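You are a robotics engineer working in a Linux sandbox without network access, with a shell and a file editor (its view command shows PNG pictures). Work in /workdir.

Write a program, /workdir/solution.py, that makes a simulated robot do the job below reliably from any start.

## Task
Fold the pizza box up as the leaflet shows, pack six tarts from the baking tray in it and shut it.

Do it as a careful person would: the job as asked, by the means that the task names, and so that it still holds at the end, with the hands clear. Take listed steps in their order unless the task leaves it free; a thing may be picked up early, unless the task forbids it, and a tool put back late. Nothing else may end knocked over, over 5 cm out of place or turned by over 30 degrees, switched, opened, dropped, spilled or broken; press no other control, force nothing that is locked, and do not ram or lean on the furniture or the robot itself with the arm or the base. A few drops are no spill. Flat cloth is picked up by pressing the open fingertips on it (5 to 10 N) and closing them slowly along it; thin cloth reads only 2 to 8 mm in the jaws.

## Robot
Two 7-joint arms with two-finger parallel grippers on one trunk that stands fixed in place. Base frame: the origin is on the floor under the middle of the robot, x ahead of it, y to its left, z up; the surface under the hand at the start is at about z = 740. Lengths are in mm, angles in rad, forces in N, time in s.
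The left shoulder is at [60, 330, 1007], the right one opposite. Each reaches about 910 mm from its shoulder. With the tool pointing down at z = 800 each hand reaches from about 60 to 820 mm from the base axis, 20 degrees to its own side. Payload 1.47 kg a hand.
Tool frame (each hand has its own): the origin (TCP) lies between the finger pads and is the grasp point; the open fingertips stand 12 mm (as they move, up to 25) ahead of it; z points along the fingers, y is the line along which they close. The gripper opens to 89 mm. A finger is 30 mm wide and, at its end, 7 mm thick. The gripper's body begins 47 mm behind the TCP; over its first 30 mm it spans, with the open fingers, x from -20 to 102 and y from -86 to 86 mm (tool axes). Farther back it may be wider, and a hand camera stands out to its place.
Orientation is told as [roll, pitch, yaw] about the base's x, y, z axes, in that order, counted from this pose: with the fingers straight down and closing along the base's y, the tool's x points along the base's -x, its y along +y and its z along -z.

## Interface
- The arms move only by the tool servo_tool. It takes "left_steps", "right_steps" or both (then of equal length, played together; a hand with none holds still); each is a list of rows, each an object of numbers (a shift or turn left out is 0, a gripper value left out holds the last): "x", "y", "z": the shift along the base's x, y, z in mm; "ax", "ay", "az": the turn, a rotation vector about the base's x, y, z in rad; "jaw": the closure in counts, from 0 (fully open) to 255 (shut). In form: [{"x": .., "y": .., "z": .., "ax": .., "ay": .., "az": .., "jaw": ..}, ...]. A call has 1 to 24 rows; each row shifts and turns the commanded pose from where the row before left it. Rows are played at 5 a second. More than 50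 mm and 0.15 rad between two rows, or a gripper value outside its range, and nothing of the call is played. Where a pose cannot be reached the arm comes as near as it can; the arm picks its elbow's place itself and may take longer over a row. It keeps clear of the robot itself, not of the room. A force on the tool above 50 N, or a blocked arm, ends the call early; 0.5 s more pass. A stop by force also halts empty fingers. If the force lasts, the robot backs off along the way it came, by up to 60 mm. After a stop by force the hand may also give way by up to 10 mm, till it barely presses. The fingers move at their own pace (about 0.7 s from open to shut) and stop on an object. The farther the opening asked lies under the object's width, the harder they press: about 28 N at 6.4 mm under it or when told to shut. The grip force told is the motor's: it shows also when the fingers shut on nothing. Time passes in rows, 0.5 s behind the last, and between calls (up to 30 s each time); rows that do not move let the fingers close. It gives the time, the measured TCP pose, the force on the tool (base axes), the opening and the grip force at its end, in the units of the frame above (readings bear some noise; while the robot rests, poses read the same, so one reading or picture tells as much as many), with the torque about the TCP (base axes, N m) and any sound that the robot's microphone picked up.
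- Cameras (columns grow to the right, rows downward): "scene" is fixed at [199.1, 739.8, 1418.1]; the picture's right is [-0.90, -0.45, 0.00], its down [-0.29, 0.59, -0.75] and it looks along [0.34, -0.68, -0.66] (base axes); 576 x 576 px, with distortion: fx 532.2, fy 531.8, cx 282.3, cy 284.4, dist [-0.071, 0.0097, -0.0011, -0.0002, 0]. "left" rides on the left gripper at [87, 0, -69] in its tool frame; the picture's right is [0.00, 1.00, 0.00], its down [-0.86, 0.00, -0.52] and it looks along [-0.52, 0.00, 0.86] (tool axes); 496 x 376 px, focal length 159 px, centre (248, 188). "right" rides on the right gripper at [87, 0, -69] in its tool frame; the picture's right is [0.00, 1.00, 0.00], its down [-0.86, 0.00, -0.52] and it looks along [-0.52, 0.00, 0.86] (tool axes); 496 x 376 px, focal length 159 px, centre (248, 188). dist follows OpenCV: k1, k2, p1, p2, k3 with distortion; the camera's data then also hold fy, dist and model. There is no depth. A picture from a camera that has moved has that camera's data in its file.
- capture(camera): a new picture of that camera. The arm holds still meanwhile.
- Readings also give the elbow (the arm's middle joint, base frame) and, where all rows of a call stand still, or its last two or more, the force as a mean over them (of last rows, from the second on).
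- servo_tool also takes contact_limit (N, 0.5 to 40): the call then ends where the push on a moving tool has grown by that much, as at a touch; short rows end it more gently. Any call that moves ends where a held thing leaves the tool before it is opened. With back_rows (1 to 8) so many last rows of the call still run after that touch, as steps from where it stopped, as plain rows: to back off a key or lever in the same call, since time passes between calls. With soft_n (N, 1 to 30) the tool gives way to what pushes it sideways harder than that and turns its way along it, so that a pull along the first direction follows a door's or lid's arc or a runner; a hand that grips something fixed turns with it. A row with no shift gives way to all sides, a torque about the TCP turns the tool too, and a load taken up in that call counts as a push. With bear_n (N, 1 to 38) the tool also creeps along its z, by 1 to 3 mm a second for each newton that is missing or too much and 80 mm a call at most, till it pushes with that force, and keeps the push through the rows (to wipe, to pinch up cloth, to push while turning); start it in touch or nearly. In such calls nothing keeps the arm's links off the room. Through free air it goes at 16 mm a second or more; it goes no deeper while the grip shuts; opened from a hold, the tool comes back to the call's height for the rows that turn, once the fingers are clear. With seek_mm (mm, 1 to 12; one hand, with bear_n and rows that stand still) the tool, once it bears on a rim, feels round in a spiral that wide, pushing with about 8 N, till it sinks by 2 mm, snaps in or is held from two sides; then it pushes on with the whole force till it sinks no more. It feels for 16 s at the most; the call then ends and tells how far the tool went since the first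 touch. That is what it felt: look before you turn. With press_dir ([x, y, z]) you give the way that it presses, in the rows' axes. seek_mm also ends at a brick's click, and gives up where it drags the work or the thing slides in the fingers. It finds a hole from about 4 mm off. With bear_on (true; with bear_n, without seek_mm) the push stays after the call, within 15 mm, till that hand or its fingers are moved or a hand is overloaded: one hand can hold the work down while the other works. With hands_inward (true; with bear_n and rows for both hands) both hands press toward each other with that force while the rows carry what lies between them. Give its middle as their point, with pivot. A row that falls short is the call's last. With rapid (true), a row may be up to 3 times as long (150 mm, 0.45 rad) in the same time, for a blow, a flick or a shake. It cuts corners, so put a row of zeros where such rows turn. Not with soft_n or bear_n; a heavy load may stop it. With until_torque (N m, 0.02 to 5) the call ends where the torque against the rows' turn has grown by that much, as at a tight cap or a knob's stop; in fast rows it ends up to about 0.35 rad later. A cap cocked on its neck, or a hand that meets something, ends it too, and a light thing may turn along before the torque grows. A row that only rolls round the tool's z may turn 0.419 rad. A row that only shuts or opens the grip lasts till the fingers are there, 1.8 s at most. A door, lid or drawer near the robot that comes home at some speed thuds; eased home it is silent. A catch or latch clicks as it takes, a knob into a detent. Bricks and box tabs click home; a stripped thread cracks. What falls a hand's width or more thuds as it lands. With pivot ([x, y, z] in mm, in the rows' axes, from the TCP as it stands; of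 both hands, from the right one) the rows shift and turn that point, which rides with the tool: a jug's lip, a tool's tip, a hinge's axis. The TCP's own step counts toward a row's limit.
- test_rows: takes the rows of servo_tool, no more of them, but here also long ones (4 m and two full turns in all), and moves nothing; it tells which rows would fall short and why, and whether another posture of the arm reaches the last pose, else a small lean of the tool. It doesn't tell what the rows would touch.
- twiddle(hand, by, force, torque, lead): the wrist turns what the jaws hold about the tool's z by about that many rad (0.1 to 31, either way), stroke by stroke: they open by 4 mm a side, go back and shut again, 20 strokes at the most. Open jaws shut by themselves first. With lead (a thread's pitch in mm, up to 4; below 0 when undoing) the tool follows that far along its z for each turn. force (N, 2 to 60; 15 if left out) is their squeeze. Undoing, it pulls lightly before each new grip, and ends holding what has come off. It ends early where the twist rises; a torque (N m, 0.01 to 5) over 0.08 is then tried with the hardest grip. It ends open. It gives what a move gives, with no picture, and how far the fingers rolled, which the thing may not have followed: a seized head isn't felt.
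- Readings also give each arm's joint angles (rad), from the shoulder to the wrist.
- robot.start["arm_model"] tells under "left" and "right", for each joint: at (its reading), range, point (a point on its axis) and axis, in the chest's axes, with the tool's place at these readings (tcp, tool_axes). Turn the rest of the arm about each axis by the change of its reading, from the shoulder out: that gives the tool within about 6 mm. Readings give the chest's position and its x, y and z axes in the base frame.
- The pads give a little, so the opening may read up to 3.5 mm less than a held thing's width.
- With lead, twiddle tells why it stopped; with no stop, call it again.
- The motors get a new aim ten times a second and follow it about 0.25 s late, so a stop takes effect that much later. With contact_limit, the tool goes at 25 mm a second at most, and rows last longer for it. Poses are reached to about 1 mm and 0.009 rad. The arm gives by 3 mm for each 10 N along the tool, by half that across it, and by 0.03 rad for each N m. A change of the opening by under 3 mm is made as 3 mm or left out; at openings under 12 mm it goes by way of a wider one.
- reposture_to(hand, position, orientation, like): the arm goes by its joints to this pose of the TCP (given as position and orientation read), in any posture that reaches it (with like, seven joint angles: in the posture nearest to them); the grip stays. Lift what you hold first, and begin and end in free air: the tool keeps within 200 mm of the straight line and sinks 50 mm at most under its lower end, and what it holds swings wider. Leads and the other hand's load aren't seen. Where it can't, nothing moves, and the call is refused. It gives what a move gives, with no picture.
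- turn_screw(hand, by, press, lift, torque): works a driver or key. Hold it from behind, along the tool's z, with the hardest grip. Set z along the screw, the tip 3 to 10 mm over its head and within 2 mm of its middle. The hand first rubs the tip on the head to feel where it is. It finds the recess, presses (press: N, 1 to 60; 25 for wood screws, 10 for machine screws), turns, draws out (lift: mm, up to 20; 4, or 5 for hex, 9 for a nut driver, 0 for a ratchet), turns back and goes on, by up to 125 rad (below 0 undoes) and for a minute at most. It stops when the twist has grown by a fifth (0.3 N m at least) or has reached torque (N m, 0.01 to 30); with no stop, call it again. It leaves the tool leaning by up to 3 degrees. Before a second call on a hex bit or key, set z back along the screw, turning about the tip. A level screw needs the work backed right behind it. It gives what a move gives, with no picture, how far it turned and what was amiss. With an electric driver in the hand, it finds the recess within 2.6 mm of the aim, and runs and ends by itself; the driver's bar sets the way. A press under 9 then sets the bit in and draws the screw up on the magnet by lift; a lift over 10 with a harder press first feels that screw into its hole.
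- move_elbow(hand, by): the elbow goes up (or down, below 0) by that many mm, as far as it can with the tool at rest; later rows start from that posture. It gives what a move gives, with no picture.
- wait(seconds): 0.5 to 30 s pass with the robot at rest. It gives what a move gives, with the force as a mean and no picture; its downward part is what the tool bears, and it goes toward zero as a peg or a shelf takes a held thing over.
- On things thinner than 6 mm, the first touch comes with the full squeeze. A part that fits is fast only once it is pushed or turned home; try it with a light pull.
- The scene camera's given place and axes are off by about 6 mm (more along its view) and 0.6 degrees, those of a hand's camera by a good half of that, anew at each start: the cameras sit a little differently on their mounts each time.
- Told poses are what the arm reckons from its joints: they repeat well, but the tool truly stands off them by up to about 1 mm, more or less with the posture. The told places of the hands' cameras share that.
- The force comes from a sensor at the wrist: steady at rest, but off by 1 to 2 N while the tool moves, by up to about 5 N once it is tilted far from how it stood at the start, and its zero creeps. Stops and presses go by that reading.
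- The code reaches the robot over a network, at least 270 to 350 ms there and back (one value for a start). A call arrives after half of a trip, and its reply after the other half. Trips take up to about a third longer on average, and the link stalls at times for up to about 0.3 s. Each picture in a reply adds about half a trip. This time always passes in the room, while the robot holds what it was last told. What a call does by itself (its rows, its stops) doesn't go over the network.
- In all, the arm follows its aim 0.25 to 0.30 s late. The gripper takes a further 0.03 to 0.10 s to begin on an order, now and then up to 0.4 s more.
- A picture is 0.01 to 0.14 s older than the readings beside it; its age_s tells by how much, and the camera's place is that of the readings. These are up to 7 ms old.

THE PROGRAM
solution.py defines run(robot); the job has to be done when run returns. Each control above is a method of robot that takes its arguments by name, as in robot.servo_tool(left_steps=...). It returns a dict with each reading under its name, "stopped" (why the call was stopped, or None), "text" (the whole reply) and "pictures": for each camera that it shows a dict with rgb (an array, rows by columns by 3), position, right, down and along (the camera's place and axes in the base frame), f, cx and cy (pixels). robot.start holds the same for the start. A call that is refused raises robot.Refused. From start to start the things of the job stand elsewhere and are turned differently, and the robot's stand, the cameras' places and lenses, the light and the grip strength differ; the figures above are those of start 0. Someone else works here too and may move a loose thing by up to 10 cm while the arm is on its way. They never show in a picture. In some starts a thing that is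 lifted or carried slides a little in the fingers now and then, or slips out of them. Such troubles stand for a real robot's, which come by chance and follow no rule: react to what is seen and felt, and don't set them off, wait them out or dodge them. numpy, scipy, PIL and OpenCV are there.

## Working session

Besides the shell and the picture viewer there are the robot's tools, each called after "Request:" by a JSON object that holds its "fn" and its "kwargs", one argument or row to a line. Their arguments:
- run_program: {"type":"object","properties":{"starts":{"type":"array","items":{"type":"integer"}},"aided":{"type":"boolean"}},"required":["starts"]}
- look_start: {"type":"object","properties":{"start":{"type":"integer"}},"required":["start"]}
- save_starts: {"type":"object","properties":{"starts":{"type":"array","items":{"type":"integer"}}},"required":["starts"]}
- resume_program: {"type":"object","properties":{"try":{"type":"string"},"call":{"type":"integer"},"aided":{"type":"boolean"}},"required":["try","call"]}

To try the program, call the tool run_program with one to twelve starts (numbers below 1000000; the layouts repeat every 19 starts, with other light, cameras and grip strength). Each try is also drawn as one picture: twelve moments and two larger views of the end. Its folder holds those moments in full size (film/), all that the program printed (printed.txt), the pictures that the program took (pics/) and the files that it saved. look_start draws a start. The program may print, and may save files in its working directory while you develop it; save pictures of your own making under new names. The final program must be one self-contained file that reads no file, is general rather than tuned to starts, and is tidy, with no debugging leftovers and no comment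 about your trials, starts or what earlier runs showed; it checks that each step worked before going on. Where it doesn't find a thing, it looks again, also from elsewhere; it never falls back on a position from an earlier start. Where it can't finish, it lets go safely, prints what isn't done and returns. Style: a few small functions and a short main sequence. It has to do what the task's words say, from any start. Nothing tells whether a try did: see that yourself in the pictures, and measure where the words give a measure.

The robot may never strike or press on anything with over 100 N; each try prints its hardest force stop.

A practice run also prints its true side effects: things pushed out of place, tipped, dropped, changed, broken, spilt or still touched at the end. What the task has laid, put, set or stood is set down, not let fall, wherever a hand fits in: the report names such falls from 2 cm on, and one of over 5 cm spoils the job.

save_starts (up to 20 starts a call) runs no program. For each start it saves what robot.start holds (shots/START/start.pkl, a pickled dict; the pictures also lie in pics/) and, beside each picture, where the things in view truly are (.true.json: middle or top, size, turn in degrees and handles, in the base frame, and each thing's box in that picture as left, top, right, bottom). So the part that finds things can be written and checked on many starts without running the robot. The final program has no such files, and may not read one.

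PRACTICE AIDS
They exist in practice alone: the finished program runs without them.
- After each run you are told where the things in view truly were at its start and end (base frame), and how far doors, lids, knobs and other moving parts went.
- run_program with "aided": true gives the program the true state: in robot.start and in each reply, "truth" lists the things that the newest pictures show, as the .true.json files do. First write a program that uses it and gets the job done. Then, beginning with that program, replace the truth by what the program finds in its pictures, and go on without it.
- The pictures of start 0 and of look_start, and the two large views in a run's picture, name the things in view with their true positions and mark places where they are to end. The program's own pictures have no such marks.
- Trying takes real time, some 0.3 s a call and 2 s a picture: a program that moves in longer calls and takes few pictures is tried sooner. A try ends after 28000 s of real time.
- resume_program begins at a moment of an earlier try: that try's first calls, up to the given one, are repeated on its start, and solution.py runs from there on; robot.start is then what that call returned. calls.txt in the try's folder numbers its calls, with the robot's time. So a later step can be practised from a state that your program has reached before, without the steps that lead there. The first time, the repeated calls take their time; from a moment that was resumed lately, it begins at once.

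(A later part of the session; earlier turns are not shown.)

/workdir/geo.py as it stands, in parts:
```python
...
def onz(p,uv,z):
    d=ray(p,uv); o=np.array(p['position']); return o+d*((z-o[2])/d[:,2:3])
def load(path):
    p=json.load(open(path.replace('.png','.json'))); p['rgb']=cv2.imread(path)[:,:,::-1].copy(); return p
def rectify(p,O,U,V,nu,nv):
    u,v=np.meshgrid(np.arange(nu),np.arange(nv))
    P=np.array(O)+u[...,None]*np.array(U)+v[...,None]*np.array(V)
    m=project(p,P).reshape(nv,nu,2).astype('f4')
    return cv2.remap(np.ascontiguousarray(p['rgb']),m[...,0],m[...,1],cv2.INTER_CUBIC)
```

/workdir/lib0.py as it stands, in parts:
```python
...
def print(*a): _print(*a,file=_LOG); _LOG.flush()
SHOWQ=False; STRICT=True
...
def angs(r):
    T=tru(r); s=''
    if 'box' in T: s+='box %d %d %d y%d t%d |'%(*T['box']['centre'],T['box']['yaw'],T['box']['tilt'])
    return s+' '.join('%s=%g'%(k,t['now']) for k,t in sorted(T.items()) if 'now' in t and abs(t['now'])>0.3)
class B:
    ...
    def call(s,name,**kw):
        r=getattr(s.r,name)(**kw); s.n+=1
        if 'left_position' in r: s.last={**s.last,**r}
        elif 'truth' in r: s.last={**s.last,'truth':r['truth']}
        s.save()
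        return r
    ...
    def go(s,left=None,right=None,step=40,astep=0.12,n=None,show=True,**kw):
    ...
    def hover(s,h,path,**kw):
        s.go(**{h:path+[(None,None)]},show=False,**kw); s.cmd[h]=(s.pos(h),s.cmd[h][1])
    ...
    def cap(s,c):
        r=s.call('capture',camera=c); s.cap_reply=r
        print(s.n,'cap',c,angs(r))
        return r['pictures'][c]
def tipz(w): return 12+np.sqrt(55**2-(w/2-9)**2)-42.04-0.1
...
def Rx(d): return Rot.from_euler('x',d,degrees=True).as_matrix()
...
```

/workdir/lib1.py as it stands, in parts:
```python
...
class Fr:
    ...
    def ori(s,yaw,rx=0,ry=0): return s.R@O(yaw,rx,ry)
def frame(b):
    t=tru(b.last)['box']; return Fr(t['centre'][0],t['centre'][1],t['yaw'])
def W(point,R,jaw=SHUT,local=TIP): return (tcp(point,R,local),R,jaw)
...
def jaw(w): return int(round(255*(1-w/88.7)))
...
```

View /workdir/tmp/a.png

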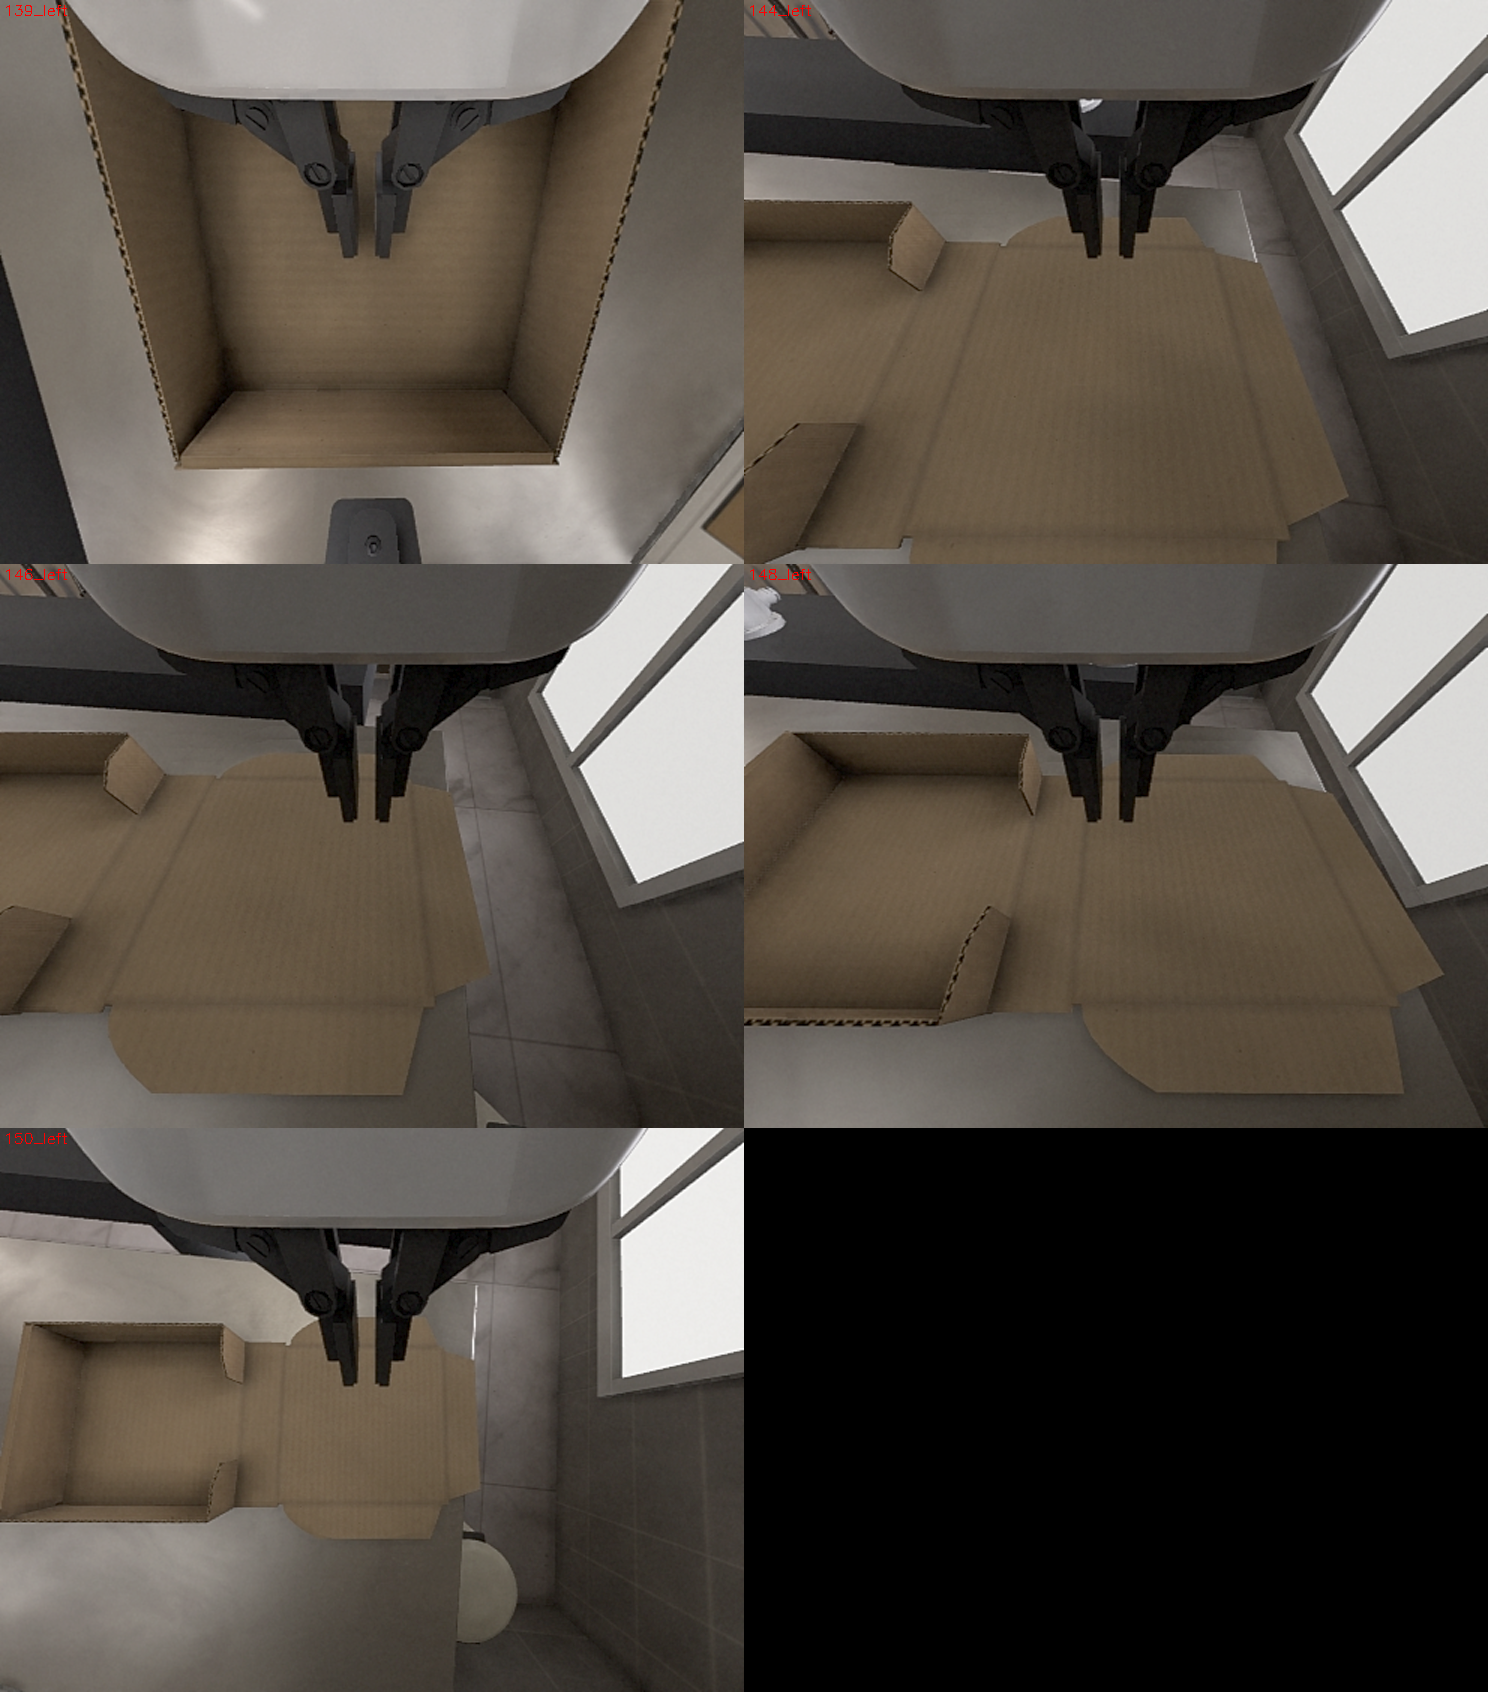

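```bash
cd /workdir; cat > tmp/r.py <<'E'
import sys; sys.path.insert(0,'/workdir')
from geo import *
th=np.radians(6); U=np.array([np.cos(th),np.sin(th),0]); V=np.array([-np.sin(th),np.cos(th),0])
out=[]
for n in ('146','148'):
    p=load('runs/040_start0/pics/%s_left.png'%n)
    O=np.array([464,202.4,742.7])+U*20+V*90
    im=rectify(p,O,V/4,U/4,1200,480); im=(255*(im/255.)**0.7).astype('u1')[:,:,::-1].copy()
    for v in range(100,390,10): cv2.line(im,((v-90)*4,0),((v-90)*4,8),(0,0,255)); 
    for v in range(100,390,20): cv2.putText(im,str(v),((v-90)*4-12,22),0,0.4,(0,0,255))
    for u in range(30,140,10): cv2.line(im,(0,(u-20)*4),(8,(u-20)*4),(0,0,255)); cv2.putText(im,str(u),(10,(u-20)*4+4),0,0.4,(0,0,255))
    out.append(im)
cv2.imwrite('tmp/a.png',np.vstack(out))
p=load('runs/040_start0/pics/150_left.png')
for uv in ((558,1290),(556,1500),(553,1640)):
    print(onz(p,[(495-uv[0]/1.5,375-(uv[1]-1128)/1.5)],0))
E
python3 tmp/r.py
```

```text
[[-2.89960901e+02  1.24491961e+03  1.13686838e-13]]
[[ 644.11811776 1249.15869564    0.        ]]
[[1173.9989917 1245.0721495    0.       ]]
```

View /workdir/tmp/a.png

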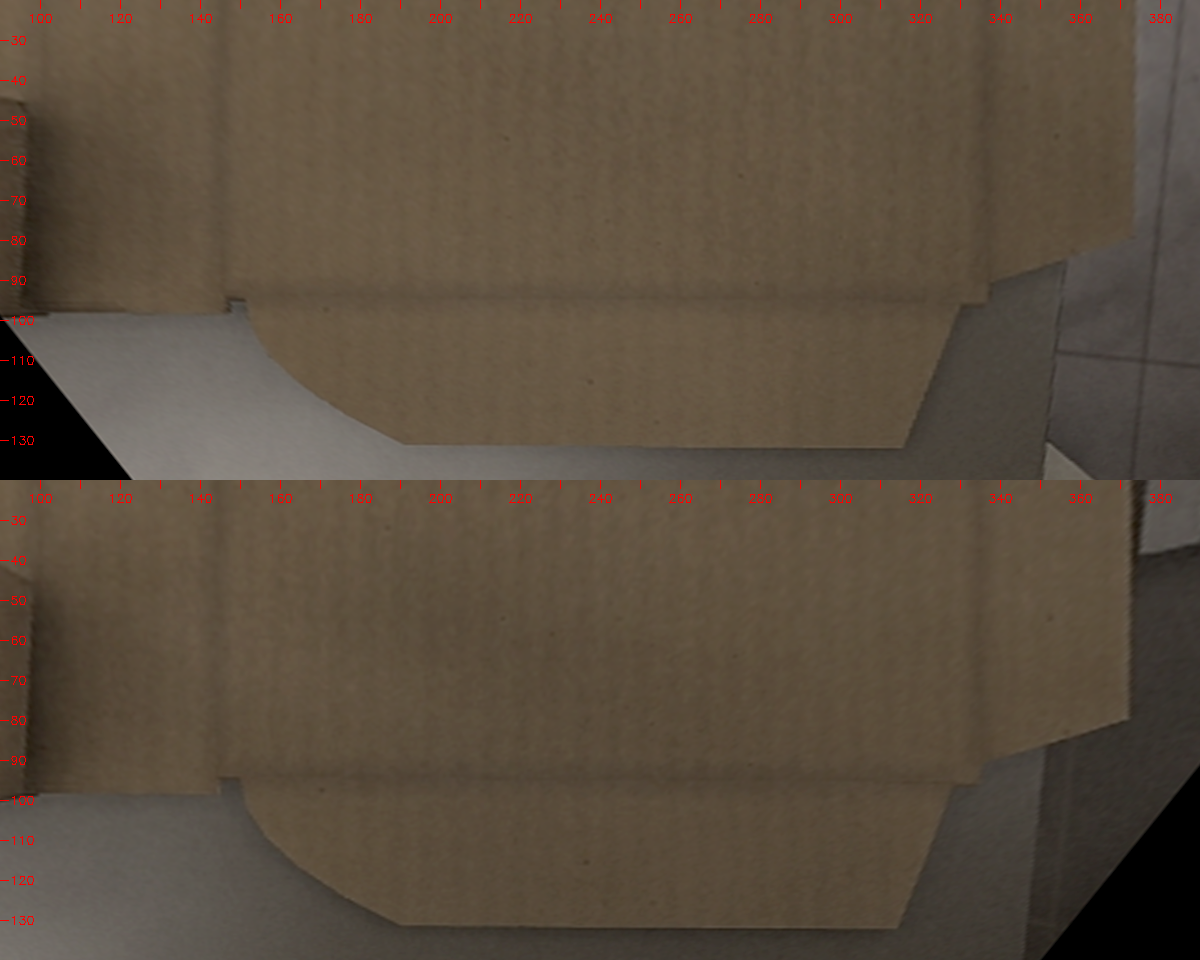

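```bash
cd /workdir; cat >> lib1.py <<'E'
def wallgrip(F,w=40,z=14,tilt=0,fz=0):
    R=F.ori(180,tilt); piv=F(0,-102.8,0); return (piv+F.R@Rx(tilt)@np.array([0,4.8,z+tipz(9)])+UP*fz,R,jaw(w))
def lidf(F,bw,lid=0,tilt=0):
    "origin on the lid crease, along-lid axis, inner normal"
    T=F.R@Rx(tilt); o=F(0,-102.8,0)+T@(np.array([0,204.6,1.35])+Rx(bw)@np.array([0,45.1,0])); L=T@Rx(bw+lid)
    return o,L
def flapgrip(F,bw,lid,fl,w,tilt=0,depth=20,u=0):
    o,L=lidf(F,bw,lid,tilt); M=L@Rx(fl); R=M@O(180,-90)
    return (o+L@[u,193,0]+M@[0,38-depth+tipz(3),0],R,jaw(w))
E
cat > exp/e20.py <<'E'
def run(robot):
    global SHOWQ; SHOWQ=True
    b=B(robot,(40,108)); F=frame(b); h='right'
    b.go(left=[W(F(0,200,200),F.ori(150))])
    b.hover(h,[wallgrip(F,40,80),wallgrip(F,40,14)]); b.go(right=[wallgrip(F,0)],n=4)
    G=Fr(450,65,0)
    b.go(right=[wallgrip(G,0)],step=15,astep=0.03); b.cap('left'); F=G
    b.go(right=[wallgrip(F,0,tilt=t) for t in (3,6,9,12,15)],n=2); b.cap('left'); b.cap('scene')
    p,R,j=flapgrip(F,-3,-2,0,80,15,depth=-40)
    b.go(left=[(F(0,450,220),F.ori(180,-45),j),(p,R,j)]); b.cap('left')
    b.hover('left',[flapgrip(F,-3,-2,0,80,15)]); b.cap('left')
    b.go(left=[flapgrip(F,-3,-2,0,0,15)],n=6); b.cap('left')
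    for bw,lid,t in ((5,3,10),(13,5,5),(20,8,0),(35,8,0),(50,8,0),(65,8,0),(80,8,0),(90,8,0)):
        b.go(left=[flapgrip(F,bw,lid,0,0,t)],right=[wallgrip(F,0,tilt=t)],n=4)
    r=b.call('wait',seconds=6); print(angs(r))
    b.go(left=[flapgrip(F,bw,lid,0,0) for bw,lid in ((80,6),(70,4),(60,2),(50,0))],n=2)
    b.go(left=[flapgrip(F,50,0,0,60)],n=4); b.go(left=[flapgrip(F,50,0,0,60,depth=-40)],n=4); b.cap('left'); b.cap('scene')
E
cat lib0.py lib1.py exp/e20.py > solution.py
```

```text
(no output)
```

Request:
{"fn": "resume_program", "kwargs": {
  "try": "040_start0",
  "call": 108,
  "aided": true
}}

```text
start 0: the program ran to its end; ended at 308 s after 28 calls; force stops 0; side effects: pizza box front is still touched; pizza box inner is still touched; picture: runs/041_start0/film.png
truly, at the start (base frame, mm): pizza box middle [590.0, 131.0, 741.0], turned 0.0 degrees; tart middle [659.0, -205.0, 754.0], turned 14.0 degrees; pizza box inside top [590.0, 132.0, 743.0], turned 0.0 degrees; tart middle [661.0, -122.0, 754.0], turned -43.0 degrees; tart middle [493.0, -118.0, 754.0], turned 89.0 degrees; tart middle [577.0, -120.0, 754.0], turned -157.0 degrees; tart middle [491.0, -201.0, 754.0], turned 146.0 degrees; tart middle [575.0, -203.0, 754.0], turned -100.0 degrees; pizza box left side middle [471.0, 130.0, 741.0], turned to 0.0 degrees (shut 90.0, open 0.0); baking tray middle [576.0, -162.0, 744.0], turned 89.0 degrees; pizza box left front ear middle [472.0, 3.0, 741.0], turned to -0.0 degrees (shut 90.0, open 0.0); pizza box left back ear middle [471.0, 254.0, 741.0], turned to 0.0 degrees (shut 90.0, open 0.0); rinse arm middle [655.0, -360.0, 762.0], turned 0.0 degrees; wash nozzle middle [545.0, -515.0, 764.0], turned -90.0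 degrees; wash arm middle [655.0, -435.0, 764.0], turned 0.0 degrees; pizza box front wall middle [591.0, 6.0, 741.0], turned to -0.0 degrees (shut 90.0, open 0.0)
truly, at the end (base frame, mm): pizza box middle [451.0, 65.0, 742.0], turned 0.0 degrees; tart middle [659.0, -205.0, 754.0], turned 14.0 degrees; pizza box inside top [451.0, 67.0, 743.0], turned 0.0 degrees; tart middle [661.0, -122.0, 754.0], turned -43.0 degrees; tart middle [493.0, -118.0, 754.0], turned 89.0 degrees; tart middle [577.0, -120.0, 754.0], turned -157.0 degrees; tart middle [491.0, -201.0, 754.0], turned 146.0 degrees; tart middle [575.0, -203.0, 754.0], turned -100.0 degrees; pizza box wall top middle [451.0, -33.0, 787.0], turned to 91.0 degrees (shut 90.0, open 0.0); pizza box inner wall middle [451.0, -30.0, 765.0], turned to 89.6 degrees (shut 90.0, open 0.0); pizza box front wall middle [451.0, -37.0, 765.0], turned to 89.5 degrees (shut 90.0, open 0.0); pizza box right front ear middle [519.0, -34.0, 765.0], turned to 89.6 degrees (shut 90.0, open 0.0); pizza box lid flap middle [451.0, 370.0, 897.0], turned to -0.7 degrees (shut 90.0, open 0.0); pizza box right side middle [548.0, 65.0, 765.0], turned to 89.3 degrees (shut 90.0, open 0.0); pizza box left side middle [354.0, 65.0, 765.0], turned to 89.3 degrees (shut 90.0, open 0.0); baking tray middle [576.0, -162.0, 744.0], turned 89.0 degrees
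truly, parts that move: pizza box left side turns from 90 (shut) to 0 (open) degrees: 0 at the start, 0 to 89.3 on the way, 89.3 at the end; pizza box left front ear turns from 90 (shut) to 0 (open) degrees: -0 at the start, -0 to -0 on the way, -0 at the end; pizza box left back ear turns from 90 (shut) to 0 (open) degrees: 0 at the start, 0 to 88.2 on the way, 88.1 at the end; pizza box front wall turns from 90 (shut) to 0 (open) degrees: -0 at the start, -0 to 90.4 on the way, 89.5 at the end; pizza box wall top turns from 90 (shut) to 0 (open) degrees: 91.1 at the start, 91 to 91.2 on the way, 91 at the end; pizza box inner wall turns from 90 (shut) to 0 (open) degrees: 88 at the start, 88 to 89.6 on the way, 89.6 at the end; pizza box back wall turns from 90 (shut) to 0 (open) degrees: 0.2 at the start, 0.1 to 0.2 on the way, 0.2 at the end; pizza box right back ear turns from 90 (shut) to 0 (open) degrees: 87.8 at the start, 87.7 to 87.8 on the way, 87.7 at the end
```

```bash
cd /workdir; cat > lg <<'E'
#!/bin/bash
d=$(ls -d /workdir/runs/* | tail -1); echo $d; cat $d/log.txt | sed -E "s/ ?($1)=[-0-9.]*//g" | cut -c1-230; tail -20 $d/printed.txt
E
./lg 'LB|RB|LF|RF|WT|IW'; ./mont - 3 1
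```

```text
/workdir/runs/041_start0
109 l [443.9 401.2 964. ] e [ 0.8  0.3 -0.7] F [-0.1  0.2  0.2] w 8.5 q -0.1 -0.3 -0.0 2.3 -0.0 1.1 -0.6   box 464 202 741 y6 t0 |FW=89.4 LW=1.1
111 r [474.7 104.6 779.1] e [0.5 0.1 0.4] F [ 0.   0.  -0.2] w 9.5 q 1.4 0.8 -0.8 1.6 0.7 1.0 0.3   box 464 202 742 y6 t0 |FW=89.5 LS=89.3 RS=89.3
112 r [450.9 -33.3 778.8] e [ 0.9 -0.3  0.1] F [ 0.1  0.  -0.4] w 9.5 q 1.5 0.6 -0.9 2.1 0.7 0.8 0.2   box 450 65 742 y0 t0 |FL=0.7 FW=89.5 LS=89.3 RS=89.3
113 cap left box 451 65 742 y0 t0 |FL=0.7 FW=89.5 LS=89.3 RS=89.3
114 r [451.  -42.9 778.2] e [ 1.   0.3 -0.4] F [ 0.1 -0.2 -0.2] w 9.5 q 1.3 0.4 -0.8 2.2 1.0 0.6 -0.2   box 450 62 767 y0 t14 |FL=0.7 FW=89.4 LID=-1.4 LS=89.3 LW=1.1 RS=89.3
115 cap left box 450 62 767 y0 t14 |FL=0.7 FW=89.4 LID=-1.4 LS=89.3 LW=1.1 RS=89.3
116 cap scene box 450 62 767 y0 t14 |FL=0.7 FW=89.4 LID=-1.4 LS=89.3 LW=1.1 RS=89.3 RW=0.6
117 l [451.5 494.9 854.9] e [ 1.5  0.4 -0. ] F [-0.1 -0.1  0.4] w 80.5 q -0.7 0.8 -0.2 1.6 0.9 2.0 -1.2   box 450 62 767 y0 t14 |FL=0.7 FW=89.4 LID=-1.4 LS=89.3 RS=89.3 RW=0.6
118 cap left box 450 62 767 y0 t14 |FL=0.7 FW=89.4 LID=-1.4 LS=89.3 RS=89.3
120 cap left box 450 62 767 y0 t14 |FL=0.7 FW=89.4 LID=-1.4 LS=89.3 RS=89.3 RW=0.6
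121 l [451.  435.5 844.3] e [ 1.   0.1 -0.2] F [-0.5 -0.3  0.1] w 3.2 q -0.6 0.7 -0.2 1.8 0.9 1.9 -1.2   box 451 62 767 y0 t14 |FW=89.4 LID=-1.6 LS=89.3 RS=89.3 RW=0.6
122 cap left box 451 62 768 y0 t14 |FW=89.4 LID=-1.6 LS=89.3 RS=89.3 RW=0.6
123 l [450.2 430.5 860.7] e [ 0.2 -0.3 -0.6] F [-0.3 -0.5 -0.1] w 2.9 q -0.5 0.6 -0.3 1.9 0.9 1.8 -1.2   box 450 63 760 y0 t10 |FW=89.5 LID=4.1 LS=89.3 RS=89.3 RW=0.6
123 r [451.  -39.6 779.6] e [1.  0.2 0.7] F [-0.3 -0.5  0.3] w 9.5 q 1.4 0.5 -0.8 2.2 0.8 0.6 -0.0   box 450 63 760 y0 t10 |FW=89.5 LID=4.1 LS=89.3 RS=89.3 RW=0.6
124 l [450.5 425.3 864.9] e [ 0.5 -0.1 -0.2] F [-0.2  0.3 -0.3] w 3.2 q -0.4 0.5 -0.3 1.9 0.9 1.7 -1.1   box 450 64 752 y0 t5 |FW=89.9 LID=8.3 LS=89.3 RS=89.3 RW=0.6
124 r [450.9 -36.6 779.5] e [ 0.9 -0.2  0.6] F [-0.1 -0.7  0. ] w 9.5 q 1.5 0.5 -0.9 2.2 0.8 0.7 0.1   box 450 64 752 y0 t5 |FW=89.9 LID=8.3 LS=89.3 RS=89.3 RW=0.6
125 l [451.  417.  866.4] e [ 1.   0.  -0.9] F [-0.1  1.1 -0.1] w 2.9 q -0.4 0.4 -0.3 2.0 0.8 1.6 -1.1   box 451 65 743 y0 t1 |FW=90.4 LID=13 LS=89.3 RS=89.3 RW=0.6
125 r [451.1 -33.6 778.7] e [ 1.1 -0.6  0. ] F [-0.1 -1.7 -0.1] w 9.5 q 1.5 0.6 -0.9 2.1 0.7 0.8 0.2   box 451 65 743 y0 t1 |FW=90.4 LID=13 LS=89.3 RS=89.3 RW=0.6
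126 l [450.3 375.8 927.6] e [ 0.3 -0.1 -0.1] F [-0.1  0.9 -0.1] w 2.9 q -0.2 0.1 -0.3 2.2 0.7 1.4 -0.8   box 450 65 743 y0 t0 |FL=-0.9 FW=90 LID=16.6 LS=89.3 RS=89.3 RW=0.6
126 r [451.  -33.1 778.9] e [ 1.  -0.1  0.2] F [-0.4 -1.3  0.1] w 9.5 q 1.5 0.6 -0.9 2.1 0.7 0.8 0.2   box 450 65 743 y0 t0 |FL=-0.9 FW=90 LID=16.6 LS=89.3 RS=89.3 RW=0.6
127 l [450.8 320.7 974.9] e [ 0.8  0.2 -0.6] F [0.4 0.5 0.1] w 2.9 q -0.1 -0.2 -0.1 2.3 0.5 1.3 -0.5   box 450 65 743 y0 t0 |FL=-1 FW=89.9 LID=17.1 LS=89.3 RS=89.3 RW=0.6
127 r [450.9 -33.2 778.8] e [ 0.9 -0.2  0.1] F [-0.2 -1.  -0.2] w 9.5 q 1.5 0.6 -0.9 2.1 0.7 0.8 0.2   box 450 65 743 y0 t0 |FL=-1 FW=89.9 LID=17.1 LS=89.3 RS=89.3 RW=0.6
128 l [ 450.5  253.9 1007. ] e [ 0.5 -0.8 -0.3] F [0.7 0.7 0. ] w 2.9 q -0.1 -0.3 0.1 2.2 0.3 1.2 -0.1   box 450 65 743 y0 t0 |FL=-1.5 FW=89.8 LID=17.8 LS=89.3 RS=89.3 RW=0.6
128 r [451.1 -33.1 779.1] e [ 1.1 -0.1  0.4] F [-0.9 -0.9 -0.2] w 9.5 q 1.5 0.6 -0.9 2.1 0.7 0.8 0.2   box 450 65 743 y0 t0 |FL=-1.5 FW=89.8 LID=17.8 LS=89.3 RS=89.3 RW=0.6
129 l [ 450.8  182.8 1020.4] e [ 0.8 -0.  -0.6] F [ 0.6  0.7 -0.1] w 2.9 q 0.0 -0.2 0.3 2.1 0.1 1.2 0.3   box 451 65 742 y0 t0 |FL=-1.5 FW=89.8 LID=17.1 LS=89.3 RS=89.3 RW=0.6
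129 r [451.1 -33.3 779. ] e [ 1.1 -0.3  0.3] F [-0.7 -0.8 -0.3] w 9.5 q 1.5 0.6 -0.9 2.1 0.7 0.8 0.2   box 451 65 742 y0 t0 |FL=-1.5 FW=89.8 LID=17.1 LS=89.3 RS=89.3 RW=0.6
130 l [ 450.9  134.  1019. ] e [ 0.9 -0.  -0.5] F [ 1.1  0.6 -0.2] w 3.2 q 0.1 -0.1 0.4 2.0 -0.1 1.3 0.5   box 451 65 742 y0 t0 |FL=-1.4 FW=89.8 LID=16 LS=89.3 RS=89.3 RW=0.6
130 r [451.1 -33.4 778.8] e [ 1.1 -0.4  0.1] F [-1.5 -0.7 -0.2] w 9.5 q 1.5 0.6 -0.9 2.1 0.7 0.8 0.2   box 451 65 742 y0 t0 |FL=-1.4 FW=89.8 LID=16 LS=89.3 RS=89.3 RW=0.6
box 451 65 742 y0 t0 |FL=-1.3 FW=89.8 LID=15.2 LS=89.3 RS=89.3 RW=0.6
132 l [451.  347.1 955.4] e [ 1.   0.  -0.8] F [0.3 0.2 0.6] w 3.2 q -0.2 -0.1 -0.2 2.2 0.6 1.3 -0.7   box 450 65 742 y0 t0 |FL=-1.1 FW=89.6 LID=6.3 LS=89.3 RS=89.3 RW=0.6
133 l [450.8 346.8 955.3] e [ 0.8 -0.3 -0.9] F [-0.1 -0.3  0. ] w 59.2 q -0.2 -0.1 -0.2 2.2 0.6 1.3 -0.7   box 451 65 742 y0 t0 |FL=-0.9 FW=89.5 LID=5.2 LS=89.3 RS=89.3 RW=0.6
134 l [ 450.4  385.5 1001.6] e [ 0.4 -0.1 -0.5] F [-0.2 -0.4 -0.2] w 59.2 q -0.2 -0.1 -0.3 2.1 0.6 1.5 -0.6   box 451 65 742 y0 t0 |FL=-0.7 FW=89.5 LID=4.3 LS=89.3 RS=89.3
135 cap left box 451 65 742 y0 t0 |FL=-0.7 FW=89.5 LID=4.3 LS=89.3 RS=89.3
136 cap scene box 451 65 742 y0 t0 |FL=-0.7 FW=89.5 LID=4.3 LS=89.3 RS=89.3
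```

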